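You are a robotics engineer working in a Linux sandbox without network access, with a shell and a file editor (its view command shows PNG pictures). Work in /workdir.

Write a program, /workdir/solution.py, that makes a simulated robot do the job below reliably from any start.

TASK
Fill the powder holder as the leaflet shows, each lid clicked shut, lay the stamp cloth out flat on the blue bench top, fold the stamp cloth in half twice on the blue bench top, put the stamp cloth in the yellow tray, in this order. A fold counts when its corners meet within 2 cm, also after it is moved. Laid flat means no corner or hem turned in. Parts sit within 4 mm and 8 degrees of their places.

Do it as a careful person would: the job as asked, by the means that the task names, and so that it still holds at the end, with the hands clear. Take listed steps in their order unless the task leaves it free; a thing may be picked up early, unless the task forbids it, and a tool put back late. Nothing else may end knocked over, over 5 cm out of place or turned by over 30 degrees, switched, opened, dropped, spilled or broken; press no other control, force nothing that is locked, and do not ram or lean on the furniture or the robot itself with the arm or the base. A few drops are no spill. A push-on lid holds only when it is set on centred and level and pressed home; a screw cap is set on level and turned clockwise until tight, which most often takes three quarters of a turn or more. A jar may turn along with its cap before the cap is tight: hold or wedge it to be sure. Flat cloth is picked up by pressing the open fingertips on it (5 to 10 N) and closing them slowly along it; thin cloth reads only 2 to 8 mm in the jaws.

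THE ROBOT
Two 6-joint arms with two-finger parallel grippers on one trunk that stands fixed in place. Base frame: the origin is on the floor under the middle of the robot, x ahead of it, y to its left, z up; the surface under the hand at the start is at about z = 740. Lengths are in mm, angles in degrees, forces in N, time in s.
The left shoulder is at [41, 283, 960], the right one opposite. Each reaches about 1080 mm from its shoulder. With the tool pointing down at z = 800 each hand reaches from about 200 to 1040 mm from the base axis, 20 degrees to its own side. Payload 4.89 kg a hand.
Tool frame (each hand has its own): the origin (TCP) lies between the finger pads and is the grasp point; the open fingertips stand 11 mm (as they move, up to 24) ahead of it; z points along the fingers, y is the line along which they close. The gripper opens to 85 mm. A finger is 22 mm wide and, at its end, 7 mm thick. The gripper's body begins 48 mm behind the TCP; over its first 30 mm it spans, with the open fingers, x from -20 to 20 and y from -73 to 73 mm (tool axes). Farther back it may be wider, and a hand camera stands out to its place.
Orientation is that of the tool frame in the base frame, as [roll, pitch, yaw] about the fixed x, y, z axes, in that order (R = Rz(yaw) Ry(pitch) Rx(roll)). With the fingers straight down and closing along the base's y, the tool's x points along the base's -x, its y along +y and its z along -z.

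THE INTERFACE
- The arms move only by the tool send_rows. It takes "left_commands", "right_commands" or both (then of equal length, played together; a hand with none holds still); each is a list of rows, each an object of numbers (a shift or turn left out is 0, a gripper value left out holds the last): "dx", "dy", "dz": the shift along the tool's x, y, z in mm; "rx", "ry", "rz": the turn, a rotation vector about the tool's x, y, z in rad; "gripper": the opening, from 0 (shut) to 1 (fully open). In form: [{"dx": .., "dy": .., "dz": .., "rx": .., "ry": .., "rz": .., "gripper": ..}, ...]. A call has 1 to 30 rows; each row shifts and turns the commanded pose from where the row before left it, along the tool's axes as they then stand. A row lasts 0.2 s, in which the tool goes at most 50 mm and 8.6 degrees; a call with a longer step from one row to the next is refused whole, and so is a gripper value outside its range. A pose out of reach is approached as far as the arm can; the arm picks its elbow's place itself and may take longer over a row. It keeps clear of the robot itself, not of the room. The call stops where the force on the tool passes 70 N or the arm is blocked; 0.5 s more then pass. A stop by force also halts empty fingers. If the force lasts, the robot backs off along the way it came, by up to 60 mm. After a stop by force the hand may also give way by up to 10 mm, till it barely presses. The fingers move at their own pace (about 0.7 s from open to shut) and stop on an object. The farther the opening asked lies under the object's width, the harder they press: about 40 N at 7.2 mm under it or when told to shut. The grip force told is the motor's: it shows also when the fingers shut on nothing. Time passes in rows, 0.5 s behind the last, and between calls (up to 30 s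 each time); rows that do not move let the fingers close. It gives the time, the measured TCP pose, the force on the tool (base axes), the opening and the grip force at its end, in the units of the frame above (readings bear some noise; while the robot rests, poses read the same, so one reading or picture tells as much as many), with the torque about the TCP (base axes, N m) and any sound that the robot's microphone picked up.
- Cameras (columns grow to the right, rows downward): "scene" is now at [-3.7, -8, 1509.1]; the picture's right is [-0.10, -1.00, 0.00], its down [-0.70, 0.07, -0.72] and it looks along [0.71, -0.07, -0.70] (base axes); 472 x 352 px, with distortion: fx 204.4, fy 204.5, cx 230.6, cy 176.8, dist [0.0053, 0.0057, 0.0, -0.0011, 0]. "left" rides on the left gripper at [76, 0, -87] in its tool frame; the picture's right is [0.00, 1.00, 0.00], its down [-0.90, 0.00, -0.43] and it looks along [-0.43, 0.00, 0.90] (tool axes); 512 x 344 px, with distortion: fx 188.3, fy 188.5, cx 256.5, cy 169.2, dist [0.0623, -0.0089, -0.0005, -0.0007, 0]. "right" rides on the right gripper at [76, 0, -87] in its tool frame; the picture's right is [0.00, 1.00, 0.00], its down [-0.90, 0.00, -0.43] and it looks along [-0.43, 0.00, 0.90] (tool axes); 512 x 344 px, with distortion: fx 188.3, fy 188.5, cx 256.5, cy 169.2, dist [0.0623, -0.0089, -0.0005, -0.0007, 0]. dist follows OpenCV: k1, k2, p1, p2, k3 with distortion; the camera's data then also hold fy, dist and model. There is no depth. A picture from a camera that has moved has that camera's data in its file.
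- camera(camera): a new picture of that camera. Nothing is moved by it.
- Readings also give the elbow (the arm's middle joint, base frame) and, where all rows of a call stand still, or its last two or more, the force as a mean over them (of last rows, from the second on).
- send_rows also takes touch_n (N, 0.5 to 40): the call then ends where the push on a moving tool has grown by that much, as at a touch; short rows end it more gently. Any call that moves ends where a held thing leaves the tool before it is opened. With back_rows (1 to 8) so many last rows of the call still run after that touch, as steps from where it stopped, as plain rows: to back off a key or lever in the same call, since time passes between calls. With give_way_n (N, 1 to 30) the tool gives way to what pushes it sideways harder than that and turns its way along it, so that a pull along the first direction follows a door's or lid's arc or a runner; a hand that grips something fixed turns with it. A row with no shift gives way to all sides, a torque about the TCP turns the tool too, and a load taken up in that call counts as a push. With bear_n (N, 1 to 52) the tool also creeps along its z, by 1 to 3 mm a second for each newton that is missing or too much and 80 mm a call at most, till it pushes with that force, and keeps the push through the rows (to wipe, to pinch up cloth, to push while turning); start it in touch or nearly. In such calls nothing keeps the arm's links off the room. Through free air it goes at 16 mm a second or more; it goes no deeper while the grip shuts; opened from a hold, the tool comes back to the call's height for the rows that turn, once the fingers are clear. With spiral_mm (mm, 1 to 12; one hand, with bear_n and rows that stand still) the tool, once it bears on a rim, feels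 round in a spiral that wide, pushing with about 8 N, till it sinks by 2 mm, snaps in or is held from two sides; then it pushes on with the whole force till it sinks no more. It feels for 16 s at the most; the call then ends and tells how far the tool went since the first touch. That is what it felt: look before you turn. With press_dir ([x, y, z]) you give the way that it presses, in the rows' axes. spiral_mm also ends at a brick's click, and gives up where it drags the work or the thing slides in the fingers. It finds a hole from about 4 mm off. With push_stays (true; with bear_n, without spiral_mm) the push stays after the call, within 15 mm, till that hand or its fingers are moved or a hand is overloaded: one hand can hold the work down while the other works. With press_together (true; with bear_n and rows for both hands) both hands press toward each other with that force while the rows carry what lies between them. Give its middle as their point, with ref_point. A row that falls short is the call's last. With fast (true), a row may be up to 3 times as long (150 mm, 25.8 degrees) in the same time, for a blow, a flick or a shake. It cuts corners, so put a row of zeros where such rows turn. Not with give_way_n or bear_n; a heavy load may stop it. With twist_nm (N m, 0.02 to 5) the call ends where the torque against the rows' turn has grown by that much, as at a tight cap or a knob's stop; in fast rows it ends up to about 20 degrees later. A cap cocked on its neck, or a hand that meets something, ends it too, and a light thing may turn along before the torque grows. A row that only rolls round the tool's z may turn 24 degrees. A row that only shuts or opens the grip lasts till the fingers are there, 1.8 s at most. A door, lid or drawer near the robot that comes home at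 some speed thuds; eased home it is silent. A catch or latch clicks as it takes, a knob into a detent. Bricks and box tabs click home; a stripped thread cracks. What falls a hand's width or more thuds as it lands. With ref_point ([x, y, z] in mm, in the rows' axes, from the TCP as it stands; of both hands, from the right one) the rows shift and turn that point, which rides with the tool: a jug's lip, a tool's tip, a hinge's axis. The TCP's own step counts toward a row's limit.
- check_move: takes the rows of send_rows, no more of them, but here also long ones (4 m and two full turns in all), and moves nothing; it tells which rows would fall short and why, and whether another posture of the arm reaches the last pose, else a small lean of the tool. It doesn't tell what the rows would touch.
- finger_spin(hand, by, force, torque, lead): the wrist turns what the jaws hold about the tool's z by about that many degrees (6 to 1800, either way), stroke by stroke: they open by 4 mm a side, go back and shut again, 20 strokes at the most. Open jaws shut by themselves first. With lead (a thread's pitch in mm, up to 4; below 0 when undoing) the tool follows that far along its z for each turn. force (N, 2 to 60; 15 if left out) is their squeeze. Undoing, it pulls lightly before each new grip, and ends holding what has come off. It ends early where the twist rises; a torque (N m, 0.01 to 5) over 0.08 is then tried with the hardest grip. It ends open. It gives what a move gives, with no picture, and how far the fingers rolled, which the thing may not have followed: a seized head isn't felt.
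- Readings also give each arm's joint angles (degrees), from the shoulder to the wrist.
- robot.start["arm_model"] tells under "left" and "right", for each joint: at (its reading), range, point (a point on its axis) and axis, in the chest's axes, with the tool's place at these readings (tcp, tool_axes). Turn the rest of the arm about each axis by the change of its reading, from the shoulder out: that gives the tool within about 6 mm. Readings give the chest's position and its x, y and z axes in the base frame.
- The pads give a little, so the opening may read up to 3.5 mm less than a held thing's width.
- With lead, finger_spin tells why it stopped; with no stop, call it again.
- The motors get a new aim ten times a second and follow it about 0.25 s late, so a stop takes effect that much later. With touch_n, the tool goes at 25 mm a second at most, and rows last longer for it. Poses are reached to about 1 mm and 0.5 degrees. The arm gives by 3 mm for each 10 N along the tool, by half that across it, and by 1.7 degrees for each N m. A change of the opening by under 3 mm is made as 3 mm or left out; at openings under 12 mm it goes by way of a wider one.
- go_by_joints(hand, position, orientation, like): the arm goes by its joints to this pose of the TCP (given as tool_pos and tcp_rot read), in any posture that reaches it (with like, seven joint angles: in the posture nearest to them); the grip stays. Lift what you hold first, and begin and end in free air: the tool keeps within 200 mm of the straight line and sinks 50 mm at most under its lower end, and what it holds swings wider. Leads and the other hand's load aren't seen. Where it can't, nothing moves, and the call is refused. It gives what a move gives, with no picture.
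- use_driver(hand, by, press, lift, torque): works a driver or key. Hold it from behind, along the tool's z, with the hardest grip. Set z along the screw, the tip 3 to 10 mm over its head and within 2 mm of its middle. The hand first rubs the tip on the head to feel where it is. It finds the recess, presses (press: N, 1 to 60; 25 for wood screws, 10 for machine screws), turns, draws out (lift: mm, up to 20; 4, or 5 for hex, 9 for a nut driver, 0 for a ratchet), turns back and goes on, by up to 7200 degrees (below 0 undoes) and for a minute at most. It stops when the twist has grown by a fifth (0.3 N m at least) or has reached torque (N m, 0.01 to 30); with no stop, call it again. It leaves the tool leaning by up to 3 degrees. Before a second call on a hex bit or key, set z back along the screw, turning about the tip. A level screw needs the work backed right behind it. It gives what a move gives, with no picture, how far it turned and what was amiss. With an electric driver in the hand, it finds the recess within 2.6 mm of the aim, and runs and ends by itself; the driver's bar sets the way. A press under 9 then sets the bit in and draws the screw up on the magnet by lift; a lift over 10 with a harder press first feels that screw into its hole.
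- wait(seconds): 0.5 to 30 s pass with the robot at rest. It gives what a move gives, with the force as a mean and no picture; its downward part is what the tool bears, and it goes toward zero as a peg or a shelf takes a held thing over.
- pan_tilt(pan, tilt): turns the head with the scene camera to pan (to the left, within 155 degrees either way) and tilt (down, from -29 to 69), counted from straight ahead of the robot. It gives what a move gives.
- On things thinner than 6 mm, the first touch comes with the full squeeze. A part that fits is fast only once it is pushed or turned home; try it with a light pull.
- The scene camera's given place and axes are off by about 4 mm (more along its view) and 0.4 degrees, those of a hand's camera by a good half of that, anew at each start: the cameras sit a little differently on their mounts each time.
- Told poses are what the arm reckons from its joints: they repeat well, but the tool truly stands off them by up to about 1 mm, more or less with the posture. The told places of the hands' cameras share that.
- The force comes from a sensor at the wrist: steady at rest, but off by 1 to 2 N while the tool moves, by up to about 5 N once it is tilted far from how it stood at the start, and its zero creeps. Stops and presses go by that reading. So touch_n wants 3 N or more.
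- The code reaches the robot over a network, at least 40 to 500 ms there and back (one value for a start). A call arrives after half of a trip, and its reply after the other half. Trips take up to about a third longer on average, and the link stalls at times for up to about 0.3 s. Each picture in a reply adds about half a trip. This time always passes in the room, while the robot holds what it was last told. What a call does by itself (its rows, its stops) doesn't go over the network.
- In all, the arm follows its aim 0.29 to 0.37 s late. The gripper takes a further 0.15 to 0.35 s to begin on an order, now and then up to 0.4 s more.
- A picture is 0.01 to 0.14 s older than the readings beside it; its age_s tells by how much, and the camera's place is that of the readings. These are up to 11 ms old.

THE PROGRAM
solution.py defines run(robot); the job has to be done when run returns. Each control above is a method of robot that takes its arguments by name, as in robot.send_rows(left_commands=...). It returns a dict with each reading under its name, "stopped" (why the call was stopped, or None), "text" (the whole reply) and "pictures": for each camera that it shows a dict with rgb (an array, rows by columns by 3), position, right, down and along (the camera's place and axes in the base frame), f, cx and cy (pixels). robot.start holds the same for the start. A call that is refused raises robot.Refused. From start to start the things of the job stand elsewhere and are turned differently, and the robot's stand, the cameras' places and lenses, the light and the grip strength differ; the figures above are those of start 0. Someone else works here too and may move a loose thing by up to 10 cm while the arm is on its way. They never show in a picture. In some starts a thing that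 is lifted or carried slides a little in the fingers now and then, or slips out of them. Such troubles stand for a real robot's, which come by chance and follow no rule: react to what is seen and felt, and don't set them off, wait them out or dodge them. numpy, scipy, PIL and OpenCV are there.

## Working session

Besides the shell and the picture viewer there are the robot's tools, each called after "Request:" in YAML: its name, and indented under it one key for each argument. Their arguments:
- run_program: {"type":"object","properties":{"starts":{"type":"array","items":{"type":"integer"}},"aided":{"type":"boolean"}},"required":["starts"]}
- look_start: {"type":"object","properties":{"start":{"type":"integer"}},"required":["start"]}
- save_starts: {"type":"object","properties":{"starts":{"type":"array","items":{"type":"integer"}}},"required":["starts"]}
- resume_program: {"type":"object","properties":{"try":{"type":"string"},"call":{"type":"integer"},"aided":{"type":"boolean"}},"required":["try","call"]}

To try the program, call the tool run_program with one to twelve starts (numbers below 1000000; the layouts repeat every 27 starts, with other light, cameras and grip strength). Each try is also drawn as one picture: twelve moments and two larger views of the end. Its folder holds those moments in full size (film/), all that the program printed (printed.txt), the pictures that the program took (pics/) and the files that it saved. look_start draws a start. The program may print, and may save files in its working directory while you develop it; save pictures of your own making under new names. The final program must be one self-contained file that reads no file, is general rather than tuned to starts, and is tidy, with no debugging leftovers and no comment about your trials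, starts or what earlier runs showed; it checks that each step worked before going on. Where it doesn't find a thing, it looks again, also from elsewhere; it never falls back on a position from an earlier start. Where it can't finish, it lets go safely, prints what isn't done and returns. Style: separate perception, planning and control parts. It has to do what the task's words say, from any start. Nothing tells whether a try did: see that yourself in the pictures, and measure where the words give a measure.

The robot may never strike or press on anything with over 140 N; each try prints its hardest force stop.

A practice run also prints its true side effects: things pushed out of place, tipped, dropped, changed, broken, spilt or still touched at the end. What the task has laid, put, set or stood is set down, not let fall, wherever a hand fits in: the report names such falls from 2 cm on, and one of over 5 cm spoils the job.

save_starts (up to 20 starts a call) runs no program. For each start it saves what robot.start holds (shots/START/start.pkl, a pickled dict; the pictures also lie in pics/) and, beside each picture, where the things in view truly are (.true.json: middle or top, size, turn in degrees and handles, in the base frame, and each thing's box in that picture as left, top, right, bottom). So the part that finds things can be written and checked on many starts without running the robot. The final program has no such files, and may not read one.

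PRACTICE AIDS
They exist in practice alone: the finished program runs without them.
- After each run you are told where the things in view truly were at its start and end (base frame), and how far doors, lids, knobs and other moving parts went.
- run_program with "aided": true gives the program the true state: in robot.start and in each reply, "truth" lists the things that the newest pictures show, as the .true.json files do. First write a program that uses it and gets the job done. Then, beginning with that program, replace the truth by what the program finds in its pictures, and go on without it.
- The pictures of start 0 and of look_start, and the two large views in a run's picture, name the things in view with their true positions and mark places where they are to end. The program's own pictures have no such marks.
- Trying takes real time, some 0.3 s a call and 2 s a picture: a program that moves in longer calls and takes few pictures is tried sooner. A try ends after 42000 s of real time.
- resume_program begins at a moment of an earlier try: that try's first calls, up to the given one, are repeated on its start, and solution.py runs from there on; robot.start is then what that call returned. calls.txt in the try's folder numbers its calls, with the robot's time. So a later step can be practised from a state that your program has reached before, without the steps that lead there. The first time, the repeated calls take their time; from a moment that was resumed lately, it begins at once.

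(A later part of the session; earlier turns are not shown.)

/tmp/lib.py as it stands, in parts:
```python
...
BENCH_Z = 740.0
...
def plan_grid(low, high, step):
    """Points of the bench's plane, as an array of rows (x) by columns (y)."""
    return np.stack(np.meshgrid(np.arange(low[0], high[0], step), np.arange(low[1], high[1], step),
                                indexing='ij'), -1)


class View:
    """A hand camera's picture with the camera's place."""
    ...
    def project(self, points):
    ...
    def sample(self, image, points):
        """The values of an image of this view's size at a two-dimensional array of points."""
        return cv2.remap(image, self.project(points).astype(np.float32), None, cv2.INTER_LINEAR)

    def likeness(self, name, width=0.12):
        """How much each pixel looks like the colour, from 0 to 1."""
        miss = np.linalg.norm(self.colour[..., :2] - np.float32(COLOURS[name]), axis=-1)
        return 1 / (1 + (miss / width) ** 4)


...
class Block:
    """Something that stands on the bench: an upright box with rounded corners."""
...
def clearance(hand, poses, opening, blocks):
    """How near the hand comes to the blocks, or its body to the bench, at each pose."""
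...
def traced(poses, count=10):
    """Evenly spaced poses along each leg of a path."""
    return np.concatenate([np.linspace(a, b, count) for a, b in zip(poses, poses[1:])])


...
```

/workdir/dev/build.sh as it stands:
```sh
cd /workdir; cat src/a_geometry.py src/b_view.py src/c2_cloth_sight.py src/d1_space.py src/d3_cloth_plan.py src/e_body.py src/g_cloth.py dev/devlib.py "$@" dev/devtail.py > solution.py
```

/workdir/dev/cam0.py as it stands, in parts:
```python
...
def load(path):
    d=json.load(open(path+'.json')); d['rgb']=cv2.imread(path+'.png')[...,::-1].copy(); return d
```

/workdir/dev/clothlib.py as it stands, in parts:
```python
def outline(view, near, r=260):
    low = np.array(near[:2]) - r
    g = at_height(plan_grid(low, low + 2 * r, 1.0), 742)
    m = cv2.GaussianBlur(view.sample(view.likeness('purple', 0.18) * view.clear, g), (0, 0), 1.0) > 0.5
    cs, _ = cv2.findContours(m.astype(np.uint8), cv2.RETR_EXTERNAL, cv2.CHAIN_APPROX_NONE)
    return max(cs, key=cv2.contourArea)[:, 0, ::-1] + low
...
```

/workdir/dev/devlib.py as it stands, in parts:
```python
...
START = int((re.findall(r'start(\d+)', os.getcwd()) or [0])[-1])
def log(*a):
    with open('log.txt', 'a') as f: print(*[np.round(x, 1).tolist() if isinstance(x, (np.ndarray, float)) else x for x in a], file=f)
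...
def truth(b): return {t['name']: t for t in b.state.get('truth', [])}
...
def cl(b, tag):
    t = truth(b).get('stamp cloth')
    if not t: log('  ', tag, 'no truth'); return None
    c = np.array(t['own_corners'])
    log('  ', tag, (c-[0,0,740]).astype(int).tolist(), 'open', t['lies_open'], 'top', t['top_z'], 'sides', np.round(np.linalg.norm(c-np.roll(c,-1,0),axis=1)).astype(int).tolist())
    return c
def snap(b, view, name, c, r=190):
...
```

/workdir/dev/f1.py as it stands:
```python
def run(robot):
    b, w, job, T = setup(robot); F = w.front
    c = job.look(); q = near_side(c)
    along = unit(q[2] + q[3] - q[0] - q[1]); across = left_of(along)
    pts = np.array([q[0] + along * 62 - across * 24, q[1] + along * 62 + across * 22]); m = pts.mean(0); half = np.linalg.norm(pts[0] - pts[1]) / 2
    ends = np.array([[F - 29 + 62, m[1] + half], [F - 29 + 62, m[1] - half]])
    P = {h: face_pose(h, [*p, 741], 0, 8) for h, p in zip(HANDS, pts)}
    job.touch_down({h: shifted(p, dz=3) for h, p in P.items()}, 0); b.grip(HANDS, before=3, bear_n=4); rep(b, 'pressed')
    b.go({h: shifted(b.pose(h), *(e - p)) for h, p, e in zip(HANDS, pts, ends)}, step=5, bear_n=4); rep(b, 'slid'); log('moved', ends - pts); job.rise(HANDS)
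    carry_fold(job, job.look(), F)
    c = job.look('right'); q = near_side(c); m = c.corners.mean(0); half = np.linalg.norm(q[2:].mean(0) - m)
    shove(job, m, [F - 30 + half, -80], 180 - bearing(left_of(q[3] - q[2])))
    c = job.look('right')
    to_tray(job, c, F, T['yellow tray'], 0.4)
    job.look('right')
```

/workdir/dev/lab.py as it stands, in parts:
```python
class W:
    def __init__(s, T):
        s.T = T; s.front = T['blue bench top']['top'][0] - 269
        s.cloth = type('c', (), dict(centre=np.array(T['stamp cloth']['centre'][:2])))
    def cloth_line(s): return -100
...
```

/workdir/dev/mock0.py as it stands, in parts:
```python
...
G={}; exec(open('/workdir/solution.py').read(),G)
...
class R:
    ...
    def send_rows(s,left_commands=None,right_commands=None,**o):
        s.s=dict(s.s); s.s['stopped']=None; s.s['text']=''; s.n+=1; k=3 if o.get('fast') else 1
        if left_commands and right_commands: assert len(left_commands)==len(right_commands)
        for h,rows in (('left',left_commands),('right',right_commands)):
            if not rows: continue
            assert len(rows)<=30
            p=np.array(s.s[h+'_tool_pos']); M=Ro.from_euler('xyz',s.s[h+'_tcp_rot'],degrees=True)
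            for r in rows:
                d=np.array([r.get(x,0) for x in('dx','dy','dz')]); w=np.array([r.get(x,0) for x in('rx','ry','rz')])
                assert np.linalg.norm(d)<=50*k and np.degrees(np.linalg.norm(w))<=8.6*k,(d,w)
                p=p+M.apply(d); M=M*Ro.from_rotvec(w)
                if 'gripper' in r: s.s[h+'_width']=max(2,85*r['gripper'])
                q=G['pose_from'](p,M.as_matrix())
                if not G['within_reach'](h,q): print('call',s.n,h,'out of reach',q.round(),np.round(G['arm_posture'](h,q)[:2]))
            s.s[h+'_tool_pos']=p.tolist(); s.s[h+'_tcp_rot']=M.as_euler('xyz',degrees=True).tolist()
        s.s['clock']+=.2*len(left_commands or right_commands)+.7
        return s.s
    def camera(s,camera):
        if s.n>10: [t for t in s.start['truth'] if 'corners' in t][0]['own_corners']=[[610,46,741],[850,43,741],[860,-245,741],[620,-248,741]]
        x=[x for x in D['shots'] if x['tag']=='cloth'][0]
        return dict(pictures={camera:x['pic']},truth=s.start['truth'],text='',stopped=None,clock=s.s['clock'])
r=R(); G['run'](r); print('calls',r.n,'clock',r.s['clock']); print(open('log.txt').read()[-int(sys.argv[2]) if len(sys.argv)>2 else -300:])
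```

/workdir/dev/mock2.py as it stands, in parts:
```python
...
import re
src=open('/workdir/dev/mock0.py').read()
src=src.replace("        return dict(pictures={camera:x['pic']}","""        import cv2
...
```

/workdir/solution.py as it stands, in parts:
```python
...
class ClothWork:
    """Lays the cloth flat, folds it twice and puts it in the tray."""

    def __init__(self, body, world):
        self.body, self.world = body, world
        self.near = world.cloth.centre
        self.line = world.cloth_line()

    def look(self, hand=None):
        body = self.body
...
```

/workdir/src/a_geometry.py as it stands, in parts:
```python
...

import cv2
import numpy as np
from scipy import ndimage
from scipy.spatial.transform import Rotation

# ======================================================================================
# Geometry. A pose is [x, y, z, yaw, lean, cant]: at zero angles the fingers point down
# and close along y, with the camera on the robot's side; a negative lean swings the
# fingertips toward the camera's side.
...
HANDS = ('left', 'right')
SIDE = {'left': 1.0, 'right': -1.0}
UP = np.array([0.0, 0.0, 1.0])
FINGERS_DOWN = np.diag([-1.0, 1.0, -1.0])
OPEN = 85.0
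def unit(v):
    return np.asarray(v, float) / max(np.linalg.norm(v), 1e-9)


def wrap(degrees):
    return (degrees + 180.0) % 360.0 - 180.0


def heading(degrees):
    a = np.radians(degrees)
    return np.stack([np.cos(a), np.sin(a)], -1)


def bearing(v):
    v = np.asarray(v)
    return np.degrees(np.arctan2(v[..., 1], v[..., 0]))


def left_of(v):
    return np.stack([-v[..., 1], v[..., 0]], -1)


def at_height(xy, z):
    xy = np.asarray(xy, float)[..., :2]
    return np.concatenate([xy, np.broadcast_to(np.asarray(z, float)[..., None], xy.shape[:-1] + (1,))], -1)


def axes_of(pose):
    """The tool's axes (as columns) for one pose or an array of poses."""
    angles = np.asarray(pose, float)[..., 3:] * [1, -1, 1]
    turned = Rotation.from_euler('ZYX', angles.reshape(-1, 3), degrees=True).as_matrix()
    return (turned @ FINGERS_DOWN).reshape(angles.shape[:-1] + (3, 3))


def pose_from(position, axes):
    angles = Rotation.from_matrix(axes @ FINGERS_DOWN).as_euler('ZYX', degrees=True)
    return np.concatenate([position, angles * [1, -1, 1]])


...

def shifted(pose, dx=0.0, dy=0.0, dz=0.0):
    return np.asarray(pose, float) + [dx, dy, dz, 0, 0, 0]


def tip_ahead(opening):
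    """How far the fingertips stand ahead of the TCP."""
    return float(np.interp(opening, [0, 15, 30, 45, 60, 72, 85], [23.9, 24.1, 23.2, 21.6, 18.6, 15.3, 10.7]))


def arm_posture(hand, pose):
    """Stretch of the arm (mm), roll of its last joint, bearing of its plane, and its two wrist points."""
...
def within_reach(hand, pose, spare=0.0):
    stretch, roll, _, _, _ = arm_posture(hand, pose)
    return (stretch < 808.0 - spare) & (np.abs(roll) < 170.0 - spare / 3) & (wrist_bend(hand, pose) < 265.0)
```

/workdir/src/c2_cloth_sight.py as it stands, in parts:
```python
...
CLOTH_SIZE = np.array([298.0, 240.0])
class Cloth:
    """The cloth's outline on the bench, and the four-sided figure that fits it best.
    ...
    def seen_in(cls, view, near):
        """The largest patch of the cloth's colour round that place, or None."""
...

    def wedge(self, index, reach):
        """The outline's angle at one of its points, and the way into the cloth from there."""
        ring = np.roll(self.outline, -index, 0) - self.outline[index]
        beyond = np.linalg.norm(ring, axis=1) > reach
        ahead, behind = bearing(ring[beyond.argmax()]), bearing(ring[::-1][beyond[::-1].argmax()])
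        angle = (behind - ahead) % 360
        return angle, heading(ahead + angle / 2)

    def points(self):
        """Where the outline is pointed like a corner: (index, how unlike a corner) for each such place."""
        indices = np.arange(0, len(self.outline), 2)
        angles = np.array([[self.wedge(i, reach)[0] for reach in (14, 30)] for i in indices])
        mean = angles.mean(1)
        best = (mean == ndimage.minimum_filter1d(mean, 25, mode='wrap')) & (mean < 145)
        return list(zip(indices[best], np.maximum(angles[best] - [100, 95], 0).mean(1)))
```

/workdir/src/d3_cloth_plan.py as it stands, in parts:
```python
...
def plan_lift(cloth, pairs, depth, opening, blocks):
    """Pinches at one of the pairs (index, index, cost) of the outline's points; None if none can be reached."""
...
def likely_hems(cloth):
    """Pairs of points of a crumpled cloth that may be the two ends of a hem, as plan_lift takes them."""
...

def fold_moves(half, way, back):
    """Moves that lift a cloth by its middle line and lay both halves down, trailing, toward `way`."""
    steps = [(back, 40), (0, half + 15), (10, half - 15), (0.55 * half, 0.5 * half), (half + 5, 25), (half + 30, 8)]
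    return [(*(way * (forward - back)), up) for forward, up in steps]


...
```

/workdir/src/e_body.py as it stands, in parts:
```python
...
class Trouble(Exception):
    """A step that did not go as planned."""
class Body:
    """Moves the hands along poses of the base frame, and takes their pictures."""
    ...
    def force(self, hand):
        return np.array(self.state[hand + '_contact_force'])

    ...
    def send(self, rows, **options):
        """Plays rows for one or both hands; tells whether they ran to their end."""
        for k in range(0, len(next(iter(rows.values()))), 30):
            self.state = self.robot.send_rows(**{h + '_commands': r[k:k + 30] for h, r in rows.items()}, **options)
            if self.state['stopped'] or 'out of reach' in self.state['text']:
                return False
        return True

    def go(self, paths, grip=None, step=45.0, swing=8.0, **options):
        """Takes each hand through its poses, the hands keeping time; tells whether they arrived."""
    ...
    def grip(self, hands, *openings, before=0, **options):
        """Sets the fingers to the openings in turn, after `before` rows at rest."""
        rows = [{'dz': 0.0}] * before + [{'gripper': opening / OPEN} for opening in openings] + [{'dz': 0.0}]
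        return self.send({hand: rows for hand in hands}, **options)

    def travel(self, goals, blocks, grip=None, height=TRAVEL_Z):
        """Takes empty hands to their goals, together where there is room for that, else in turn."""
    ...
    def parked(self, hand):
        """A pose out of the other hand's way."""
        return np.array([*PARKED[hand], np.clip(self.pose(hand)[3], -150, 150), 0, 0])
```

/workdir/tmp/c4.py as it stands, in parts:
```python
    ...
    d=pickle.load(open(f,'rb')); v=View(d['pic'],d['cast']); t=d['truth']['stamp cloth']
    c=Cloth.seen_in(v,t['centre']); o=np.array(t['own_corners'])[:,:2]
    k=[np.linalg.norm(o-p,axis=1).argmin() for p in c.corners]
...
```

View /workdir/tmp/a.png

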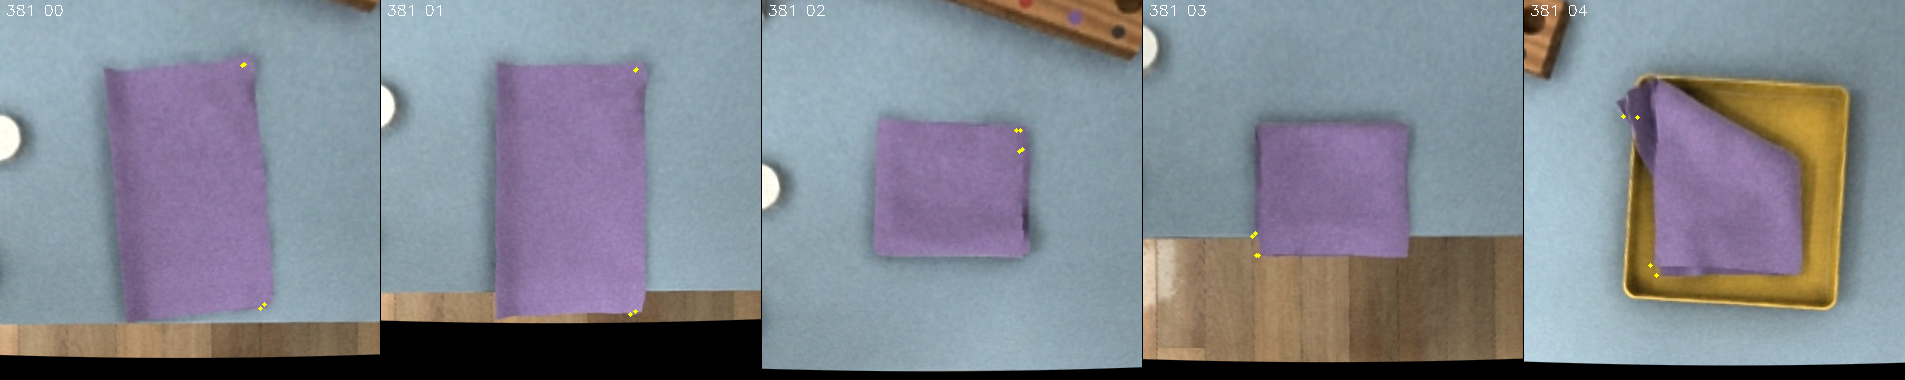

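```bash
cd /workdir
cat tmp/c4.py | head -30; ls runs/0{09,10,11,12}*/top_*.pkl | wc -l
cat >> src/c2_cloth_sight.py <<'E'

    def hems(self):
        """Stretches of the outline that look like a whole hem, as (flaw, its two ends), the likeliest first."""
        found = []
        for (first, first_flaw), (second, second_flaw) in itertools.permutations(self.points(), 2):
            stretch = np.roll(self.outline - self.outline[first], -first, 0)[:(second - first) % len(self.outline) + 1]
            wave = np.abs(stretch @ left_of(unit(stretch[-1]))).max()
            short = CLOTH_SIZE - np.linalg.norm(stretch[-1])
            miss = np.maximum(short - 4, -2 * (short + 6)).clip(0).min()
            if wave < 28 and miss < 30:
                found.append((0.5 * (first_flaw + second_flaw) + 0.7 * wave + miss, self.outline[[first, second]]))
        return sorted(found, key=lambda hem: hem[0])
E
cat src/a_geometry.py src/b_view.py src/c2_cloth_sight.py src/d1_space.py > /tmp/lib.py; cat > tmp/c5.py <<'E'
exec(open('/tmp/lib.py').read())
import glob,pickle
for f in sorted(glob.glob('/workdir/runs/01[012]*/top_*.pkl')):
    d=pickle.load(open(f,'rb')); t=d['truth'].get('stamp cloth')
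    if not t: continue
    C=np.array(t['own_corners'])[:,:2]; c=Cloth.seen_in(View(d['pic'],d['cast']),t['centre'])
    if c is None or c.spread<.45 or np.linalg.norm(C-np.roll(C,1,0),axis=1).min()<60: continue
    out=[]
    for fl,e in c.hems()[:4]:
        D=np.linalg.norm(e[:,None]-C,axis=-1).min(1); out.append(f"{fl:.0f}{'T' if D.max()<13 else 'x'}({np.linalg.norm(e[0]-e[1]):.0f})")
    print(f[15:-4].replace('_start','').replace('/top',''),'%.2f'%c.spread,*out,end=' | ')
E
python3 tmp/c5.py
```

```text
import pickle,glob,sys
for f in ('a_geometry','b_view','c2_cloth_sight'): exec(open(f'src/{f}.py').read())
np.set_printoptions(precision=0,suppress=True,linewidth=200)
for f in sorted(glob.glob(sys.argv[1])):
    d=pickle.load(open(f,'rb')); v=View(d['pic'],d['cast']); t=d['truth']['stamp cloth']
    c=Cloth.seen_in(v,t['centre']); o=np.array(t['own_corners'])[:,:2]
    k=[np.linalg.norm(o-p,axis=1).argmin() for p in c.corners]
    if t['lies_open']>.8 or len(sys.argv)>2: print(f[5:8],f[14:17],f[-5],'open',t['lies_open'],'spread %.3f'%c.spread,c.whole,'sides',c.sides,'true',np.linalg.norm(np.roll(o[k],-1,0)-o[k],axis=1),'gaps',c.gaps,'off',(c.corners-o[k]).ravel())
155
10313_1 0.76 10T(237) 19T(249) | 10340_1 0.77 9T(239) 16T(241) 33x(281) 50x(269) | 10354_1 0.95 7T(240) 12x(240) 16T(290) 19x(252) | 10354_3 0.89 10T(291) 39x(225) 51x(228) 53x(208) | 10354_4 0.59 19x(230) 19T(291) | 10367_1 0.77 8T(241) 35x(283) 44x(270) | 10367_2 0.96 7T(231) 21T(285) 35T(287) 54T(213) | 10367_3 0.96 7T(232) 15T(289) 24T(286) 41T(218) | 10381_1 0.98 9T(241) 12T(293) 16x(241) | 10381_2 0.99 3T(244) 6T(297) 14x(243) | 10381_3 0.98 4T(243) 8T(291) 12x(242) | 10394_1 0.75 13T(239) 24x(251) | 10394_2 0.75 4T(236) 6x(245) | 10394_3 0.79 4T(238) 15x(251) | 10394_4 0.79 5T(236) 24x(253) |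 11300_1 0.88 8T(238) 8x(240) 18x(233) 18T(291) | 11311_1 0.64 12T(232) | 11327_1 0.90 11x(238) 14T(232) 20x(241) 20T(284) | 11338_1 0.60 20T(222) | 11354_1 0.85 4x(240) 7x(244) 12T(235) 41x(260) | 11365_1 0.63 8T(234) 22x(240) | 11381_1 0.91 10T(236) 12x(235) 15T(292) 15x(242) | 11392_1 0.68 18T(233) 46T(258) | 12300_01 0.92 9x(244) 9T(234) 11x(241) 16T(292) | 12300_02 0.91 5T(237) 19T(282) 19x(242) 24x(253) | 12300_03 0.92 6T(238) 19T(283) 26x(242) 44x(268) | 12300_04 0.95 6T(236) 12T(289) 30T(223) 36T(286) | 12300_05 0.92 6T(236) 19T(291) 21T(282) 24T(228) | 12300_06 1.01 4T(294) 8T(244) 11T(239) 21T(288) | 12327_01 0.57 5T(238) 11x(239) 36T(233) | 12327_02 0.65 13T(238) 15x(235) 18x(242) | 12327_03 0.64 12T(238) 19x(240) 23x(228) | 12327_04 0.66 16T(235) 17x(242) 18x(232) | 12327_05 0.62 15T(234) 19x(240) 22x(227) | 12327_06 0.65 16x(235) 17x(242) 17T(236) | 12354_01 0.87 8x(240) 10T(234) 12x(249) 38x(268) | 12354_02 0.88 6T(237) 8x(247) 13x(249) 31x(269) | 12354_03 0.86 7T(236) 10x(246) 21x(253) 35T(259) | 12354_04 0.83 7x(237) 11T(236) 18T(249) 25x(255) | 12354_05 0.79 6T(234) 10x(236) 11x(234) 13x(250) | 12354_06 0.80 3x(241) 5x(243) 6x(236) 7T(236) | 12381_01 1.01 7T(240) 8T(246) 9T(291) 14T(290) | 12408_01 0.87 8x(242) 17T(230) 21x(224) 22T(287) | 12408_02 0.91 8T(233) 17T(280) 19x(250) 20x(242) | 12408_03 0.90 10T(231) 17T(281) 18x(250) 24x(242) | 12408_04 0.89 6T(236) 14x(235) 22T(279) 38x(260) | 12408_05 0.87 7T(236) 23x(228) 25T(278) | 12408_06 0.85 8T(237) 22x(233) 38T(270) 43x(260) | 12435_01 0.84 2x(245) 5x(244) 15T(232) 42x(260) | 12435_03 0.66 16T(232) 27T(287) 51x(316) | 12435_04 0.76 20x(243) 30T(281) 32x(217) | 12435_05 0.97 4T(292) 6T(238) 30x(240) 48x(271) | 12435_06 0.95 5T(240) 17T(281) 37x(228) 40x(278) | 12462_01 0.51 15T(233) | 12462_02 0.52 40T(216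) 52x(217) | 12462_03 0.61 18x(237) 37x(216) 43x(215) | 12462_04 0.62 14x(241) 20x(227) 35x(217) | 12462_05 0.55 8x(233) 29x(217) | 12462_06 0.57 7x(234) 21x(222) | 12489_01 0.87 10T(238) 12x(242) 14x(241) 30x(256) | 
```

```bash
cd /workdir; tail -15 src/c2_cloth_sight.py; cat > /tmp/t.py <<'E'
import pickle, glob, json, numpy as np
for s in range(27):
    T={}
    for f in glob.glob(f'/workdir/shots/{s}/pics/*.true.json'):
        J=json.load(open(f))
        for t in (J if isinstance(J,list) else J.get('things',J)): T[t['name']]=t
    F=T['blue bench top']['top'][0]-269; H=T['powder holder']; Y=T.get('yellow tray'); c=T['stamp cloth']['centre']
    ys=[t['centre'][1] for n,t in T.items() if any(k in n for k in('jar','brush','dabber')) and t['centre'][0]<F+330]
    a=np.radians(H['yaw']); e=[np.array(H['centre'][:2])+k*161*np.array([np.cos(a),np.sin(a)]) for k in(-1,1)]
    print(s,'F',int(F),'by',int(T['blue bench top']['top'][1]),'cloth',int(c[0]),int(c[1]),'parts y>',int(min(ys)),'n',len(ys),'tray',Y and (np.int32(Y['centre'][:2]).tolist(),int((Y['yaw']+45)%90-45)),'holder',np.int32(e).tolist())
E
python3 /tmp/t.py
```

```text
        mean = angles.mean(1)
        best = (mean == ndimage.minimum_filter1d(mean, 25, mode='wrap')) & (mean < 145)
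        return list(zip(indices[best], np.maximum(angles[best] - [100, 95], 0).mean(1)))

    def hems(self):
        """Stretches of the outline that look like a whole hem, as (flaw, its two ends), the likeliest first."""
        found = []
        for (first, first_flaw), (second, second_flaw) in itertools.permutations(self.points(), 2):
            stretch = np.roll(self.outline - self.outline[first], -first, 0)[:(second - first) % len(self.outline) + 1]
            wave = np.abs(stretch @ left_of(unit(stretch[-1]))).max()
            short = CLOTH_SIZE - np.linalg.norm(stretch[-1])
            miss = np.maximum(short - 4, -2 * (short + 6)).clip(0).min()
            if wave < 28 and miss < 30:
                found.append((0.5 * (first_flaw + second_flaw) + 0.7 * wave + miss, self.outline[[first, second]]))
        return sorted(found, key=lambda hem: hem[0])
0 F 600 by -75 cloth 747 -94 parts y> 82 n 10 tray ([895, -431], -5) holder [[924, 84], [985, -232]]
1 F 600 by -75 cloth 742 -139 parts y> -1 n 10 tray ([787, -451], -23) holder [[928, 63], [951, -257]]
2 F 600 by -75 cloth 738 -131 parts y> 51 n 10 tray None holder [[911, -265], [950, 53]]
3 F 600 by -75 cloth 724 -159 parts y> 105 n 10 tray ([786, -443], -4) holder [[1040, 33], [935, -271]]
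4 F 650 by -175 cloth 782 -192 parts y> -65 n 10 tray ([900, -529], 0) holder [[1112, -67], [941, -340]]
5 F 600 by -75 cloth 748 -110 parts y> 27 n 10 tray ([843, -450], 11) holder [[957, -266], [986, 54]]
6 F 650 by -175 cloth 795 -267 parts y> -67 n 9 tray None holder [[971, -29], [976, -350]]
7 F 600 by -75 cloth 739 -85 parts y> 37 n 10 tray ([759, -415], 8) holder [[1056, -299], [951, 5]]
8 F 600 by -75 cloth 737 -120 parts y> 41 n 10 tray None holder [[931, 58], [1008, -254]]
9 F 600 by -75 cloth 748 -110 parts y> 30 n 10 tray ([833, -423], -20) holder [[878, 30], [1049, -242]]
10 F 600 by -75 cloth 780 -116 parts y> 43 n 10 tray ([786, -449], -30) holder [[930, 31], [935, -289]]
11 F 650 by -125 cloth 796 -160 parts y> -18 n 10 tray ([811, -435], -23) holder [[1184, -39], [863, -34]]
12 F 600 by -75 cloth 735 -97 parts y> 10 n 10 tray ([779, -365], -11) holder [[1039, -316], [1044, 4]]
13 F 600 by -75 cloth 726 -98 parts y> 26 n 10 tray ([869, -434], 13) holder [[906, -267], [1001, 39]]
14 F 600 by -75 cloth 748 -110 parts y> 55 n 10 tray ([724, -377], -5) holder [[999, -337], [1044, -18]]
15 F 600 by -175 cloth 748 -210 parts y> -157 n 10 tray ([751, -545], 15) holder [[1046, -445], [1023, -124]]
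16 F 600 by -25 cloth 760 -99 parts y> 99 n 10 tray ([773, -371], -3) holder [[970, 124], [947, -196]]
17 F 600 by -25 cloth 748 -60 parts y> 131 n 10 tray ([781, -378], -35) holder [[914, -202], [1071, 78]]
18 F 600 by -75 cloth 728 -161 parts y> 37 n 10 tray None holder [[934, 43], [967, -277]]
19 F 600 by -75 cloth 748 -110 parts y> 43 n 10 tray ([905, -445], 25) holder [[1054, 0], [883, -273]]
20 F 600 by -75 cloth 748 -110 parts y> 38 n 10 tray ([760, -362], 9) holder [[952, -290], [1003, 28]]
21 F 600 by -75 cloth 748 -110 parts y> -38 n 10 tray ([790, -438], -7) holder [[1006, -271], [885, 27]]
22 F 600 by -75 cloth 748 -110 parts y> 81 n 10 tray ([772, -431], 11) holder [[912, 30], [1007, -276]]
23 F 600 by -75 cloth 748 -110 parts y> 82 n 10 tray None holder [[901, 14], [1048, -272]]
24 F 600 by -25 cloth 748 -60 parts y> 105 n 10 tray ([861, -357], 12) holder [[878, -168], [1085, 78]]
25 F 600 by -25 cloth 748 -60 parts y> 196 n 8 tray ([807, -367], 1) holder [[614, 99], [935, 94]]
26 F 600 by 25 cloth 748 -10 parts y> 112 n 9 tray ([744, -343], 9) holder [[1101, -168], [870, 54]]
```

```bash
cd /workdir && python3 - <<'E'
p='src/a_geometry.py'; s=open(p).read()
s=s.replace('''def at_height(xy, z):''','''def turned(v, degrees):
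    cos, sin = heading(degrees)
    return np.asarray(v) * cos + left_of(np.asarray(v)) * sin


def at_height(xy, z):''')
s=s.replace('''    turned = Rotation.from_euler('ZYX', angles.reshape(-1, 3), degrees=True).as_matrix()
    return (turned @ FINGERS_DOWN)''','''    rotation = Rotation.from_euler('ZYX', angles.reshape(-1, 3), degrees=True).as_matrix()
    return (rotation @ FINGERS_DOWN)''')
s=s.replace('''def shifted(''','''def tip_pose(tip, pitch, yaw, lean=0.0, turn=0.0):
    """The pose with the shut fingertips at `tip`, pitched ahead from (yaw, lean), then turned about the vertical."""
    axes = axes_of([0, 0, 0, turn, pitch, 0]) @ FINGERS_DOWN @ axes_of([0, 0, 0, yaw, lean, 0])
    return pose_from(np.asarray(tip, float) - tip_ahead(0) * axes[:, 2], axes)


def shifted(''')
open(p,'w').write(s)
p='src/c2_cloth_sight.py'; s=open(p).read()
s=s.replace('''    def wedge(self''','''    def side(self, k):
        return self.corners[[k % 4, (k + 1) % 4]]

    def side_facing(self, way, among=range(4)):
        """The number of the figure's side that faces that way most nearly."""
        return max(among, key=lambda k: -left_of(unit(np.diff(self.side(k), axis=0)[0])) @ way)

    def is_flat(self):
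        return self.spread > 0.97 and self.gaps.max() < 9 and (self.sides > np.tile(CLOTH_SIZE, 2) - 7).all()

    def is_neat(self, size, slack):
        """Whether it is a rectangle of about that size, as a well folded cloth is."""
        excess = self.sides - np.tile(np.sort(size)[::-1], 2)
        return excess.max() < slack and excess.min() > -14 and self.gaps.max() < 14

    def overhang(self, front):
        """The left and right ends of the part that stands out over the bench's edge, or None."""
        beyond = self.outline[self.outline[:, 0] < front - 4]
        return beyond[[np.argmax(beyond @ [-1, side]) for side in (1, -1)]] if len(beyond) > 60 else None

    def wedge(self''')
open(p,'w').write(s)
p='src/d3_cloth_plan.py'; s=open(p).read()
s=s[:s.index('def fold_moves')]+'''def plan_shove(press, end, turn, opening, blocks):
    """A hand and its two poses for sliding the cloth by a point that it presses on; None if there are none."""
    plans = []
    for hand, offset in itertools.product(HANDS, (0, 45, -45, 90, -90)):
        yaw = offset - turn / 2 - 15 * SIDE[hand]
        poses = np.array([[*point, BENCH_Z + tip_ahead(opening), angle, 0, 0]
                          for point, angle in ((press, yaw), (end, yaw + turn))])
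        path = traced(poses)
        if within_reach(hand, path, 5).all() and clearance(hand, path, opening, blocks).min() > 4:
            plans.append((arm_posture(hand, path)[0].max() + abs(offset), hand, poses))
    return min(plans, key=lambda plan: plan[0], default=(None, None))[1:]


def first_reachable(hands, options, poses_of):
    """The first option whose poses, given by poses_of(hand, option), these hands can all reach."""
    return next((option for option in options if all(within_reach(hand, poses_of(hand, option), 2).all()
                                                     for hand in hands)), options[-1])


def arc(start, end, height, angles):
    """Points of half an ellipse that rises from start and comes down at end."""
    angles = np.radians(angles)[:, None]
    return start + (end - start) * (1 - np.cos(angles)) / 2 + UP * height * np.sin(angles)
'''
open(p,'w').write(s)
E
cat > src/g_cloth.py <<'E'


# ======================================================================================
# Control: the cloth. It is slid about under pressing fingertips, and taken by its faces
# where it stands out over the bench's front edge; only a crumpled cloth is pinched.
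# ======================================================================================

OVERHANG = 30.0
EDGE_GAP = 4.0
LAYER = 1.15


def other(hand):
    return HANDS[hand == 'left']


class ClothWork:
    """Lays the cloth flat, folds it twice and puts it in the tray."""

    def __init__(self, body, world):
        self.body, self.world = body, world
        self.front, self.line = world.front, world.cloth_line()
        self.near = world.cloth.centre
        self.doubled = []

    def look(self):
        """Looks straight down on the cloth, following it until it shows whole."""
        for _ in range(4):
            hand = 'left' if self.near[1] > -30 else 'right'
            poses = [[max(self.near[0] + 15, self.front + 85) - back, self.near[1], 1040, 0, 0, 0]
                     for back in range(0, 200, 20)]
            pose = first_reachable([hand], poses, lambda _, option: option)
            self.body.travel({hand: pose, other(hand): self.body.parked(other(hand))}, self.world.blocks(), OPEN)
            cloth = Cloth.seen_in(self.body.look(hand), self.near)
            if cloth is None:
                self.near = self.world.find_cloth()
                continue
            moved, self.near = np.linalg.norm(cloth.centre - self.near), cloth.centre
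            if cloth.whole or moved < 25:
                return cloth
        raise Trouble('the cloth is not to be seen')

    def layers(self, hand):
        return round(self.body.width(hand) / LAYER)

    def touch_down(self, poses, opening):
        self.body.travel({h: shifted(pose, dz=75) for h, pose in poses.items()}, self.world.blocks(), opening, 835)
        self.body.go({h: [shifted(pose, dz=z) for z in (45, 22, 11, 6)] for h, pose in poses.items()}, step=32)

    def rise(self, hands):
        self.body.go({hand: [shifted(self.body.pose(hand), dz=z) for z in (12, 24, 40, 80)] for hand in hands})

    def shove(self, cloth, point, goal, turn=0.0):
        """Slides and turns the whole cloth so that `point` comes to `goal`."""
        inside = np.array([self.front + 48, -np.inf])
        end = np.maximum(goal + turned(np.maximum(cloth.centre, inside) - point, turn), inside)
        opening = 70 if cloth.spread > 0.4 else 50
        hand, poses = plan_shove(point + turned(end - goal, -turn), end, turn, opening, self.world.blocks())
        self.touch_down({hand: poses[0]}, opening)
        self.body.grip([hand], before=3, bear_n=5)
        self.body.go({hand: self.body.pose(hand) + poses[1] - poses[0]}, step=10, swing=7, bear_n=5)
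        self.rise([hand])
        self.near = goal + turned(cloth.centre - point, turn)
        self.doubled = [goal + turned(corner - point, turn) for corner in self.doubled]

    def offer(self, cloth, ends):
        """Slides the side between these ends squarely over the front edge; gives the cloth and the ends there."""
        goal = np.array([self.front - OVERHANG, self.line])
        for _ in range(3):
            self.shove(cloth, ends.mean(0), goal, wrap(-90 - bearing(ends[1] - ends[0])))
            cloth = self.look()
            ends = cloth.overhang(self.front)
            if ends is None:
                ends = cloth.side(cloth.side_facing([-1, 0]))
            elif np.abs(ends[:, 0] - goal[0]).max() < 8:
                return cloth, ends
        raise Trouble('the cloth does not slide to the edge')

    def take(self, places, splay=0.0):
        """Grips the overhanging cloth by its faces at these y; gives the fingertips' points and their pitch."""
        tips = {hand: np.array([self.front - EDGE_GAP, y, BENCH_Z + 2]) for hand, y in places.items()}

        def way_in(hand, pitch):
            steps = ((70, 130, 20), (60, 60, pitch - 15), (48, 8, pitch), (24, 0, pitch), (6, 0, pitch), (0, 0, pitch))
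            return np.array([tip_pose(tips[hand] + [-x, 0, z], p, -90 * SIDE[hand], splay) for x, z, p in steps])

        pitch = first_reachable(tips, (65, 58, 50), way_in)
        self.body.travel({hand: way_in(hand, pitch)[0] for hand in tips}, self.world.blocks(), 50)
        self.body.go({hand: way_in(hand, pitch)[1:] for hand in tips}, step=40, swing=12)
        self.body.grip(tips, 0)
        return tips, pitch

    def give_back(self, hands):
        """Lets go of the overhanging cloth."""
        self.body.grip(hands, 40)
        self.body.go({hand: [shifted(self.body.pose(hand), dx=-45, dz=z) for z in (0, 110)] for hand in hands})

    def let_go(self, hands):
        """Opens a little and draws the fingers off the hem, which then falls flat."""
        self.body.grip(hands, 16)
        poses = {hand: self.body.pose(hand) for hand in hands}
        self.body.go({hand: [shifted(pose, *(-axes_of(pose)[:, 2] * back)) for back in (12, 24, 36, 90)]
                      for hand, pose in poses.items()})

    def trail(self, yaws, span, length):
        """Lifts the cloth in both hands, draws it taut and lays it down by drawing it in over the front edge."""
        body = self.body

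        def poses(hand, *steps):
            y = self.line + SIDE[hand] * span / 2
            return np.array([tip_pose([self.front + x, y, BENCH_Z + z], pitch, yaws[hand]) for x, z, pitch in steps])

        def move(*steps, **options):
            arrived = body.go({hand: poses(hand, *steps) for hand in HANDS}, **options)
            return arrived and all(self.layers(hand) for hand in HANDS)

        holding = move((90, length + 45, 0), step=35)
        if holding:
            span = min(span + 100, CLOTH_SIZE[0])
            move((90, length + 45, 0), step=4, touch_n=4)
            span = body.pose('left')[1] - body.pose('right')[1] - 6
            holding = move((-35, length + 15, 0), step=35)
        if holding:
            move((-35, 80, 0), (40, 45, 0), step=35)
        else:
            move((20, length + 45, 0), (60, length / 2, 0), step=30)
        pitch = first_reachable(HANDS, (0, 10, 20, 30), lambda hand, pitch: poses(hand, (length - 18, 8, pitch)))
        for _ in range(2):
            if body.go({h: poses(h, (length - 40, 25, pitch), (length - 18, 8, pitch)) for h in HANDS}, step=24):
                break
        self.near = np.array([self.front + 15 + length / 2, self.line])
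        self.doubled = []

    def lay_by_pinch(self, cloth, opening):
        """Pinches two far-apart points of a crumpled cloth and lays it out from them."""
        body = self.body
        poses = plan_lift(cloth, likely_hems(cloth), opening / 2 + 2, opening, self.world.blocks())
        if poses is None:
            return False
        self.touch_down(poses, opening)
        closing = [{'dx': 0.1 * (-1) ** k, 'gripper': width / OPEN}
                   for k, width in enumerate(np.arange(opening - 5, 13, -5))]
        body.send(dict.fromkeys(HANDS, [{'dz': 0.0}] * 4 + closing + [{'gripper': 0.0}, {'dz': 0.0}]), bear_n=7)
        if all(self.layers(hand) for hand in HANDS):
            across = (poses['left'] - poses['right'])[:2]
            body.go({hand: [shifted(body.pose(hand), dz=z) for z in (15, 35, 60)] for hand in HANDS})
            self.trail({hand: poses[hand][3] + wrap(90 - bearing(across)) for hand in HANDS},
                       min(np.linalg.norm(across), 210), CLOTH_SIZE[1] + 5)
        body.grip(HANDS, opening, before=3, bear_n=5)
        body.go({hand: shifted(body.pose(hand), 14, 20 * SIDE[hand]) for hand in HANDS}, step=6, bear_n=5)
        self.rise(HANDS)
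        return True

    def lay_by_hem(self, cloth, ends, choosy):
        """Lays the cloth out from the ends of a side; if choosy, only where each end is a single layer."""
        cloth, ends = self.offer(cloth, ends)
        tips, pitch = self.take({hand: end[1] - 17 * SIDE[hand] for hand, end in zip(HANDS, ends)})
        layers = [self.layers(hand) for hand in HANDS]
        if min(layers) == 0 or (choosy and max(layers) > 1):
            self.doubled += [end for end, count in zip(ends, layers) if count != 1]
            self.give_back(HANDS)
            return False
        yaws = {hand: -90 * SIDE[hand] for hand in HANDS}
        span = tips['left'][1] - tips['right'][1]
        self.body.go({hand: [tip_pose(tips[hand] + [x, 0, z], share * pitch, yaws[hand])
                             for x, z, share in ((0, 25, 0.9), (20, 120, 0.3))] for hand in HANDS}, step=30)
        self.trail(yaws, span, CLOTH_SIZE[int(span > CLOTH_SIZE.mean() - 40)])
        self.let_go(HANDS)
        return True

    def flatten(self):
        refusals = 0
        for attempt in range(16):
            cloth = self.look()
            if cloth.is_flat() and cloth.outline[:, 0].min() > self.front - 3:
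                return cloth
            hems = [ends for _, ends in cloth.hems() if cloth.spread > 0.48
                    and not any(np.linalg.norm(ends - corner, axis=1).min() < 35 for corner in self.doubled)]
            if cloth.outline[:, 0].min() < self.front - 3 and (cloth.is_flat() or not hems):
                self.shove(cloth, cloth.centre, np.array([cloth.centre[0] + 50, self.line]))
            elif hems:
                refusals = 0 if self.lay_by_hem(cloth, hems[0], refusals < 2) else refusals + 1
            else:
                self.lay_by_pinch(cloth, 44 + 6 * (attempt % 3))
        raise Trouble('the cloth does not come flat')

    def fold(self, cloth, side):
        """Carries that side of the cloth over to the opposite one; gives the cloth as it then lies."""
        cloth, ends = self.offer(cloth, cloth.side(side))
        side = cloth.side_facing([-1, 0])
        near, far = cloth.side(side), cloth.side(side + 2)[::-1]
        splay = np.clip((185 - (near[0, 1] - near[1, 1])) / 5, 0, 14)
        tips, pitch = self.take({hand: end[1] - 18 * SIDE[hand] for hand, end in zip(HANDS, near)}, splay)
        if not all(self.layers(hand) for hand in HANDS):
            self.give_back(HANDS)
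            return self.look()
        carries = {hand: np.append(b - a - [SHORT, 0], 8) for hand, a, b in zip(HANDS, near, far)}

        def path(hand, last_pitch):
            angles = np.arange(15, 181, 15)
            points = arc(tips[hand], tips[hand] + carries[hand] - [2 * (tips[hand][0] - near[HANDS.index(hand), 0]), 0, 0],
                         0.42 * (carries[hand][0] - 2 * OVERHANG + 2 * EDGE_GAP), angles)
            pitches = np.interp(angles, [0, 90, 180], [pitch, 0, last_pitch])
            return np.array([tip_pose(p, a, -90 * SIDE[hand], splay) for p, a in zip(points, pitches)])

        last_pitch = first_reachable(HANDS, (0, 10, 20, 30), path)
        self.body.go({hand: path(hand, last_pitch) for hand in HANDS}, step=18)
        self.let_go(HANDS)
        self.near = far.mean(0) - [(far - near)[:, 0].mean() / 4, 0]
        return self.look()

    def stow(self, cloth):
        """Takes the folded cloth by its hems, which face away from the robot, and lays it in the tray."""
        body, hand = self.body, 'right'
        cloth, ends = self.offer(cloth, cloth.side(cloth.side_facing([1, 0])))
        tips, pitch = self.take({hand: ends[:, 1].mean()})
        tip = tips[hand]
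        if self.layers(hand) < 4 and 0:
            self.give_back([hand])
            return None
        length = cloth.side(cloth.side_facing([1, 0]))[:, 0].mean() - tip[0]
        angles = np.array([15, 30, 50, 70, 90])
        points = arc(tip, tip + [1.8 * length, 0, 0], 0.95 * length, angles)
        lifted = [tip_pose(point, pitch * (1 - angle / 90), 90) for point, angle in zip(points, angles)]
        body.go({hand: lifted + [shifted(lifted[-1], dz=60)]}, step=18)
        tray = self.world.tray
        turn = (tray.turn + 45) % 90 - 45
        ahead = at_height(heading(turn), 0)
        end = at_height(tray.centre - turned(cloth.centre - tip[:2], turn), BENCH_Z + 15)
        body.go({hand: tip_pose(end + ahead * length + UP * (length + 40), 0, 90, turn=turn)}, step=22)
        angles = np.array([90, 80, 65, 50, 35, 20, 10, 0])
        points = arc(end, end + 2 * ahead * length, length - 8, angles)
        body.go({hand: [tip_pose(point, 20 * (1 - angle / 90), 90, turn=turn) for point, angle in zip(points, angles)]},
                step=14)
        self.let_go([hand])
        self.near = tray.centre
        return self.look()
E
cat > dev/e10.py <<'E'
LINE = {0: -130, 3: -120, 22: -125, 23: -125, 16: -95, 17: -65, 24: -75}[START % 27]
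SHORT = 2
class W:
    def __init__(s, T):
        s.T = T; s.front = T['blue bench top']['top'][0] - 269
        s.cloth = type('c', (), dict(centre=np.array(T['stamp cloth']['centre'][:2])))
    def cloth_line(s): return LINE
    def find_cloth(s): raise Trouble('lost')
    @property
    def tray(s): Y = s.T['yellow tray']; return Block(Y['centre'], 762, (100, 105), Y['yaw'])
    def blocks(s):
        H = s.T['powder holder']
        return [Block(H['centre'], 758, (161, 37), H['yaw'])] + ([s.tray] if 'yellow tray' in s.T else [])
N = [0]; WORLD = []
def blook(self, hand):
    p = self.robot.camera(camera=hand); self.state = dict(self.state, truth=p.get('truth', [])); WORLD[0].T.update(truth(self))
    v = self.view = View(p['pictures'][hand], self.cast[hand]); self.cast[hand] = v.cast; self.pic = p['pictures'][hand]
    F = WORLD[0].front; g = at_height(plan_grid((F - 14, v.origin[1] - 260), (F + 14, v.origin[1] + 260), .5), 740)
    L = v.sample(cv2.GaussianBlur(v.rgb, (0, 0), .3), g); inn, out = L[-8:].mean(0), L[:8].mean(0); d = inn - out
    ok = (v.sample(v.likeness('blue'), g)[-8:].min(0) > .6) & (np.linalg.norm(d, axis=1) > 25) & (v.sample(v.clear, g).min(0) > .9)
    if ok.sum() > 100: self.e = np.median((F + 13.75 - .5 * (((L - out) * d).sum(-1) / (d * d).sum(-1)).sum(0))[ok]) - F
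    v.origin[0] -= getattr(self, 'e', 0)
    return v
Body.look = blook
def traced_call(name, after=None):
    f = getattr(ClothWork, name)
    def g(self, *a, **k):
        r = f(self, *a, **k)
        (after or (lambda *_: log(name, r if isinstance(r, bool) else '')))(self, r, a); return r
    setattr(ClothWork, name, g)
def seen(self, c, a):
    b = self.body; name = f'{N[0]:02d}'; N[0] += 1
    snap(b, b.view, name, c.centre); pickle.dump(dict(pic=b.pic, cast=b.view.cast, truth=truth(b), e=getattr(b, 'e', 0)), open(f'top_{name}.pkl', 'wb'))
    cl(b, name); log('      seen %.3f' % c.spread, c.sides.round().astype(int), 'gap %.0f e %.1f t %.0f' % (c.gaps.max(), getattr(b, 'e', 0), b.state['clock']))
traced_call('look', seen)
traced_call('take', lambda s, r, a: log('take', r[1], [s.body.width(h) for h in r[0]], [round(s.body.force(h)[2]) for h in r[0]]))
traced_call('shove', lambda s, r, a: log('shove', np.array(a[2]) - a[1], round(a[3]) if len(a) > 3 else 0))
traced_call('trail', lambda s, r, a: log('trail', round(a[1]), '->', round(s.body.pose('left')[1] - s.body.pose('right')[1]), a[2], [s.body.width(h) for h in HANDS]))
traced_call('lay_by_pinch'); traced_call('lay_by_hem')
def run(robot):
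    b = Body(robot); w = W(truth(b)); WORLD.append(w); job = ClothWork(b, w)
    _l = job.look
    def limited():
        if b.state['clock'] > 420: raise Trouble('time')
        return _l()
    job.look = limited
    c = job.flatten(); log('FLAT')
    c = job.fold(c, c.side_facing([-1, 0])); log('FOLD1')
    c = job.fold(c, c.side_facing([-1, .01], (1, 3))); log('FOLD2')
    job.stow(c); log('STOWED')
E
bash dev/build.sh dev/e10.py
cat > dev/mock3.py <<'E'
"""dry run with a rigid toy cloth that follows shoves"""
src=open('/workdir/dev/mock0.py').read()
src=src.replace("        return dict(pictures={camera:x['pic']}","""        import cv2
        pic=dict(x['pic'])
        if Q:
            M=Ro.from_euler('xyz',s.s[camera+'_tcp_rot'],degrees=True).as_matrix()
            pic.update(position=s.s[camera+'_tool_pos']+M@[76,0,-87],right=M@[0,1,0],down=M@[-.9,0,-.43],along=M@[-.43,0,.9])
            v=G['View'](dict(pic),np.zeros(2)); im=np.zeros((344,512,3),np.uint8); im[:]=np.median(x['pic']['rgb'][60:120,330:380].reshape(-1,3),0)
            q=G['traced'](np.vstack([Q[0],Q[0][:1]])); cv2.fillPoly(im,[np.int32(v.project(G['at_height'](q,742))*16)],(im[0,0]*np.exp([-.12,-.41,-.19])).tolist(),cv2.LINE_AA,4); pic['rgb']=im
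        return dict(pictures={camera:pic}""").replace("max(2,85","max(1.2,85").replace("r=R(); G","""Q=[]; C=G['ClothWork']
def hook(name,fn):
    f=getattr(C,name)
    def g(s,*a): r=f(s,*a); fn(s,*a); return r
    setattr(C,name,g)
def rect(x,y,lx,ly): Q[:]=[np.array([[x,y+ly/2],[x,y-ly/2],[x+lx,y-ly/2],[x+lx,y+ly/2]])]
def sh(s,c,p,g,t=0):
    if Q: Q[0]=g+G['turned'](Q[0]-p,t)
hook('shove',sh); n=[0]
def tr(s,y,span,L):
    n[0]+=1; rect(s.front+10,s.line,*((241,265) if n[0]==1 else (L,539-L)))
hook('trail',tr)
def lg(s,hands):
    import inspect; who=inspect.stack()[2].function; lo,hi=Q[0].min(0),Q[0].max(0)
    if who=='fold': rect((lo[0]+hi[0])/2,s.line,(hi[0]-lo[0])/2,hi[1]-lo[1])
    if who=='stow': Q[0]=Q[0]-Q[0].mean(0)+s.world.tray.centre
hook('let_go',lg)
r=R(); G""")
exec(src)
E
python3 dev/mock3.py 300 9000 | grep -v "open 0"| cut -c1-200
```

```text
calls 96 clock 173.2000000000001
      seen 0.372 [196, 60, 241, 228] gap 38 e -6.1 t 2
shove [50.0, 63.1] 0
      seen 0.372 [195, 58, 240, 228] gap 39 e -6.1 t 13
shove [50.0, 63.1] 0
      seen 0.372 [195, 58, 240, 228] gap 39 e -6.1 t 24
shove [50.0, 63.1] 0
      seen 0.372 [195, 58, 240, 228] gap 39 e -6.1 t 35
shove [50.0, 63.1] 0
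      seen 0.372 [195, 58, 240, 228] gap 39 e -6.1 t 45
shove [50.0, 63.1] 0
      seen 0.372 [195, 58, 240, 228] gap 39 e -6.1 t 56
shove [50.0, 63.1] 0
      seen 0.372 [195, 58, 240, 228] gap 39 e -6.1 t 67
shove [50.0, 63.1] 0
      seen 0.372 [195, 58, 240, 228] gap 39 e -6.1 t 78
shove [50.0, 63.1] 0
      seen 0.372 [195, 58, 240, 228] gap 39 e -6.1 t 89
shove [50.0, 63.1] 0
      seen 0.372 [195, 58, 240, 228] gap 39 e -6.1 t 100
shove [50.0, 63.1] 0
      seen 0.372 [195, 58, 240, 228] gap 39 e -6.1 t 110
shove [50.0, 63.1] 0
      seen 0.372 [195, 58, 240, 228] gap 39 e -6.1 t 121
shove [50.0, 63.1] 0
      seen 0.372 [195, 58, 240, 228] gap 39 e -6.1 t 132
shove [50.0, 63.1] 0
      seen 0.372 [195, 58, 240, 228] gap 39 e -6.1 t 143
shove [50.0, 63.1] 0
      seen 0.372 [195, 58, 240, 228] gap 39 e -6.1 t 154
shove [50.0, 63.1] 0
      seen 0.372 [195, 58, 240, 228] gap 39 e -6.1 t 164
shove [50.0, 63.1] 0
Traceback (most recent call last):
  File "<string>", line 868, in run
  File "<string>", line 861, in run
  File "<string>", line 732, in flatten
Trouble: the cloth does not come flat

END real 9.3
```

```bash
cd /workdir && python3 - <<'E'
p='src/g_cloth.py'; s=open(p).read()
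a=s.index("        carries = {hand:"); b=s.index("        last_pitch = first")
s=s[:a]+'''        goals = {hand: at_height(end + (tips[hand][:2] - start) * [-1, 1] - [SHORT, 0], BENCH_Z + 10)
                 for hand, start, end in zip(HANDS, near, far)}

        def path(hand, last_pitch):
            angles = np.arange(15, 181, 15)
            points = arc(tips[hand], goals[hand], 0.42 * (goals[hand] - tips[hand])[0], angles)
            pitches = np.interp(angles, [0, 90, 180], [pitch, 0, last_pitch])
            return np.array([tip_pose(p, a, -90 * SIDE[hand], splay) for p, a in zip(points, pitches)])

'''+s[b:]
a=s.index("            if cloth.is_flat() and cloth.outline"); b=s.index("        raise Trouble('the cloth does not come flat')")
s=s[:a]+'''            beyond = self.front - cloth.outline[:, 0].min()
            if cloth.is_flat() and beyond < 3:
                return cloth
            hems = [ends for _, ends in cloth.hems() if cloth.spread > 0.48
                    and not any(np.linalg.norm(ends - corner, axis=1).min() < 35 for corner in self.doubled)]
            if cloth.is_flat() or (beyond > 22 and not hems):
                self.shove(cloth, cloth.centre, np.array([cloth.centre[0] + beyond + 25, self.line]))
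            elif hems:
                refusals = 0 if self.lay_by_hem(cloth, hems[0], refusals < 2) else refusals + 1
            elif not self.lay_by_pinch(cloth, 44 + 6 * (attempt % 3)):
                self.shove(cloth, cloth.centre, np.array([self.front + 140, self.line]),
                           0 if abs(cloth.centre[1] - self.line) > 40 else 60)
'''+s[b:]
open(p,'w').write(s)
E
bash dev/build.sh dev/e10.py; python3 dev/mock3.py 300 12000 | grep -v "open 0"| cut -c1-200
```

```text
call 31 left out of reach [880.  26. 835. -90.  -0.   0.] [808. -73.]
call 31 left out of reach [880.  26. 862. -90.  -0.   0.] [813. -73.]
calls 31 clock 66.9
      seen 0.372 [196, 60, 241, 228] gap 38 e -6.1 t 2
trail 164 -> 258 245.0 [1.2, 1.2]
lay_by_pinch True
      seen 0.896 [266, 241, 266, 241] gap 2 e -6.1 t 32
shove [-165.7, -132.0] 90
      seen 0.903 [266, 243, 267, 242] gap 2 e -6.1 t 43
take 58 [1.2, 1.2] [0, 0]
trail 205 -> 292 298.0 [1.2, 1.2]
lay_by_hem True
Traceback (most recent call last):
  File "<string>", line 870, in run
  File "<string>", line 863, in run
  File "<string>", line 721, in flatten
  File "<string>", line 861, in limited
  File "<string>", line 844, in g
  File "<string>", line 580, in look
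  File "<string>", line 529, in travel
Trouble: there is no free way for the hand

END real 2.2
```

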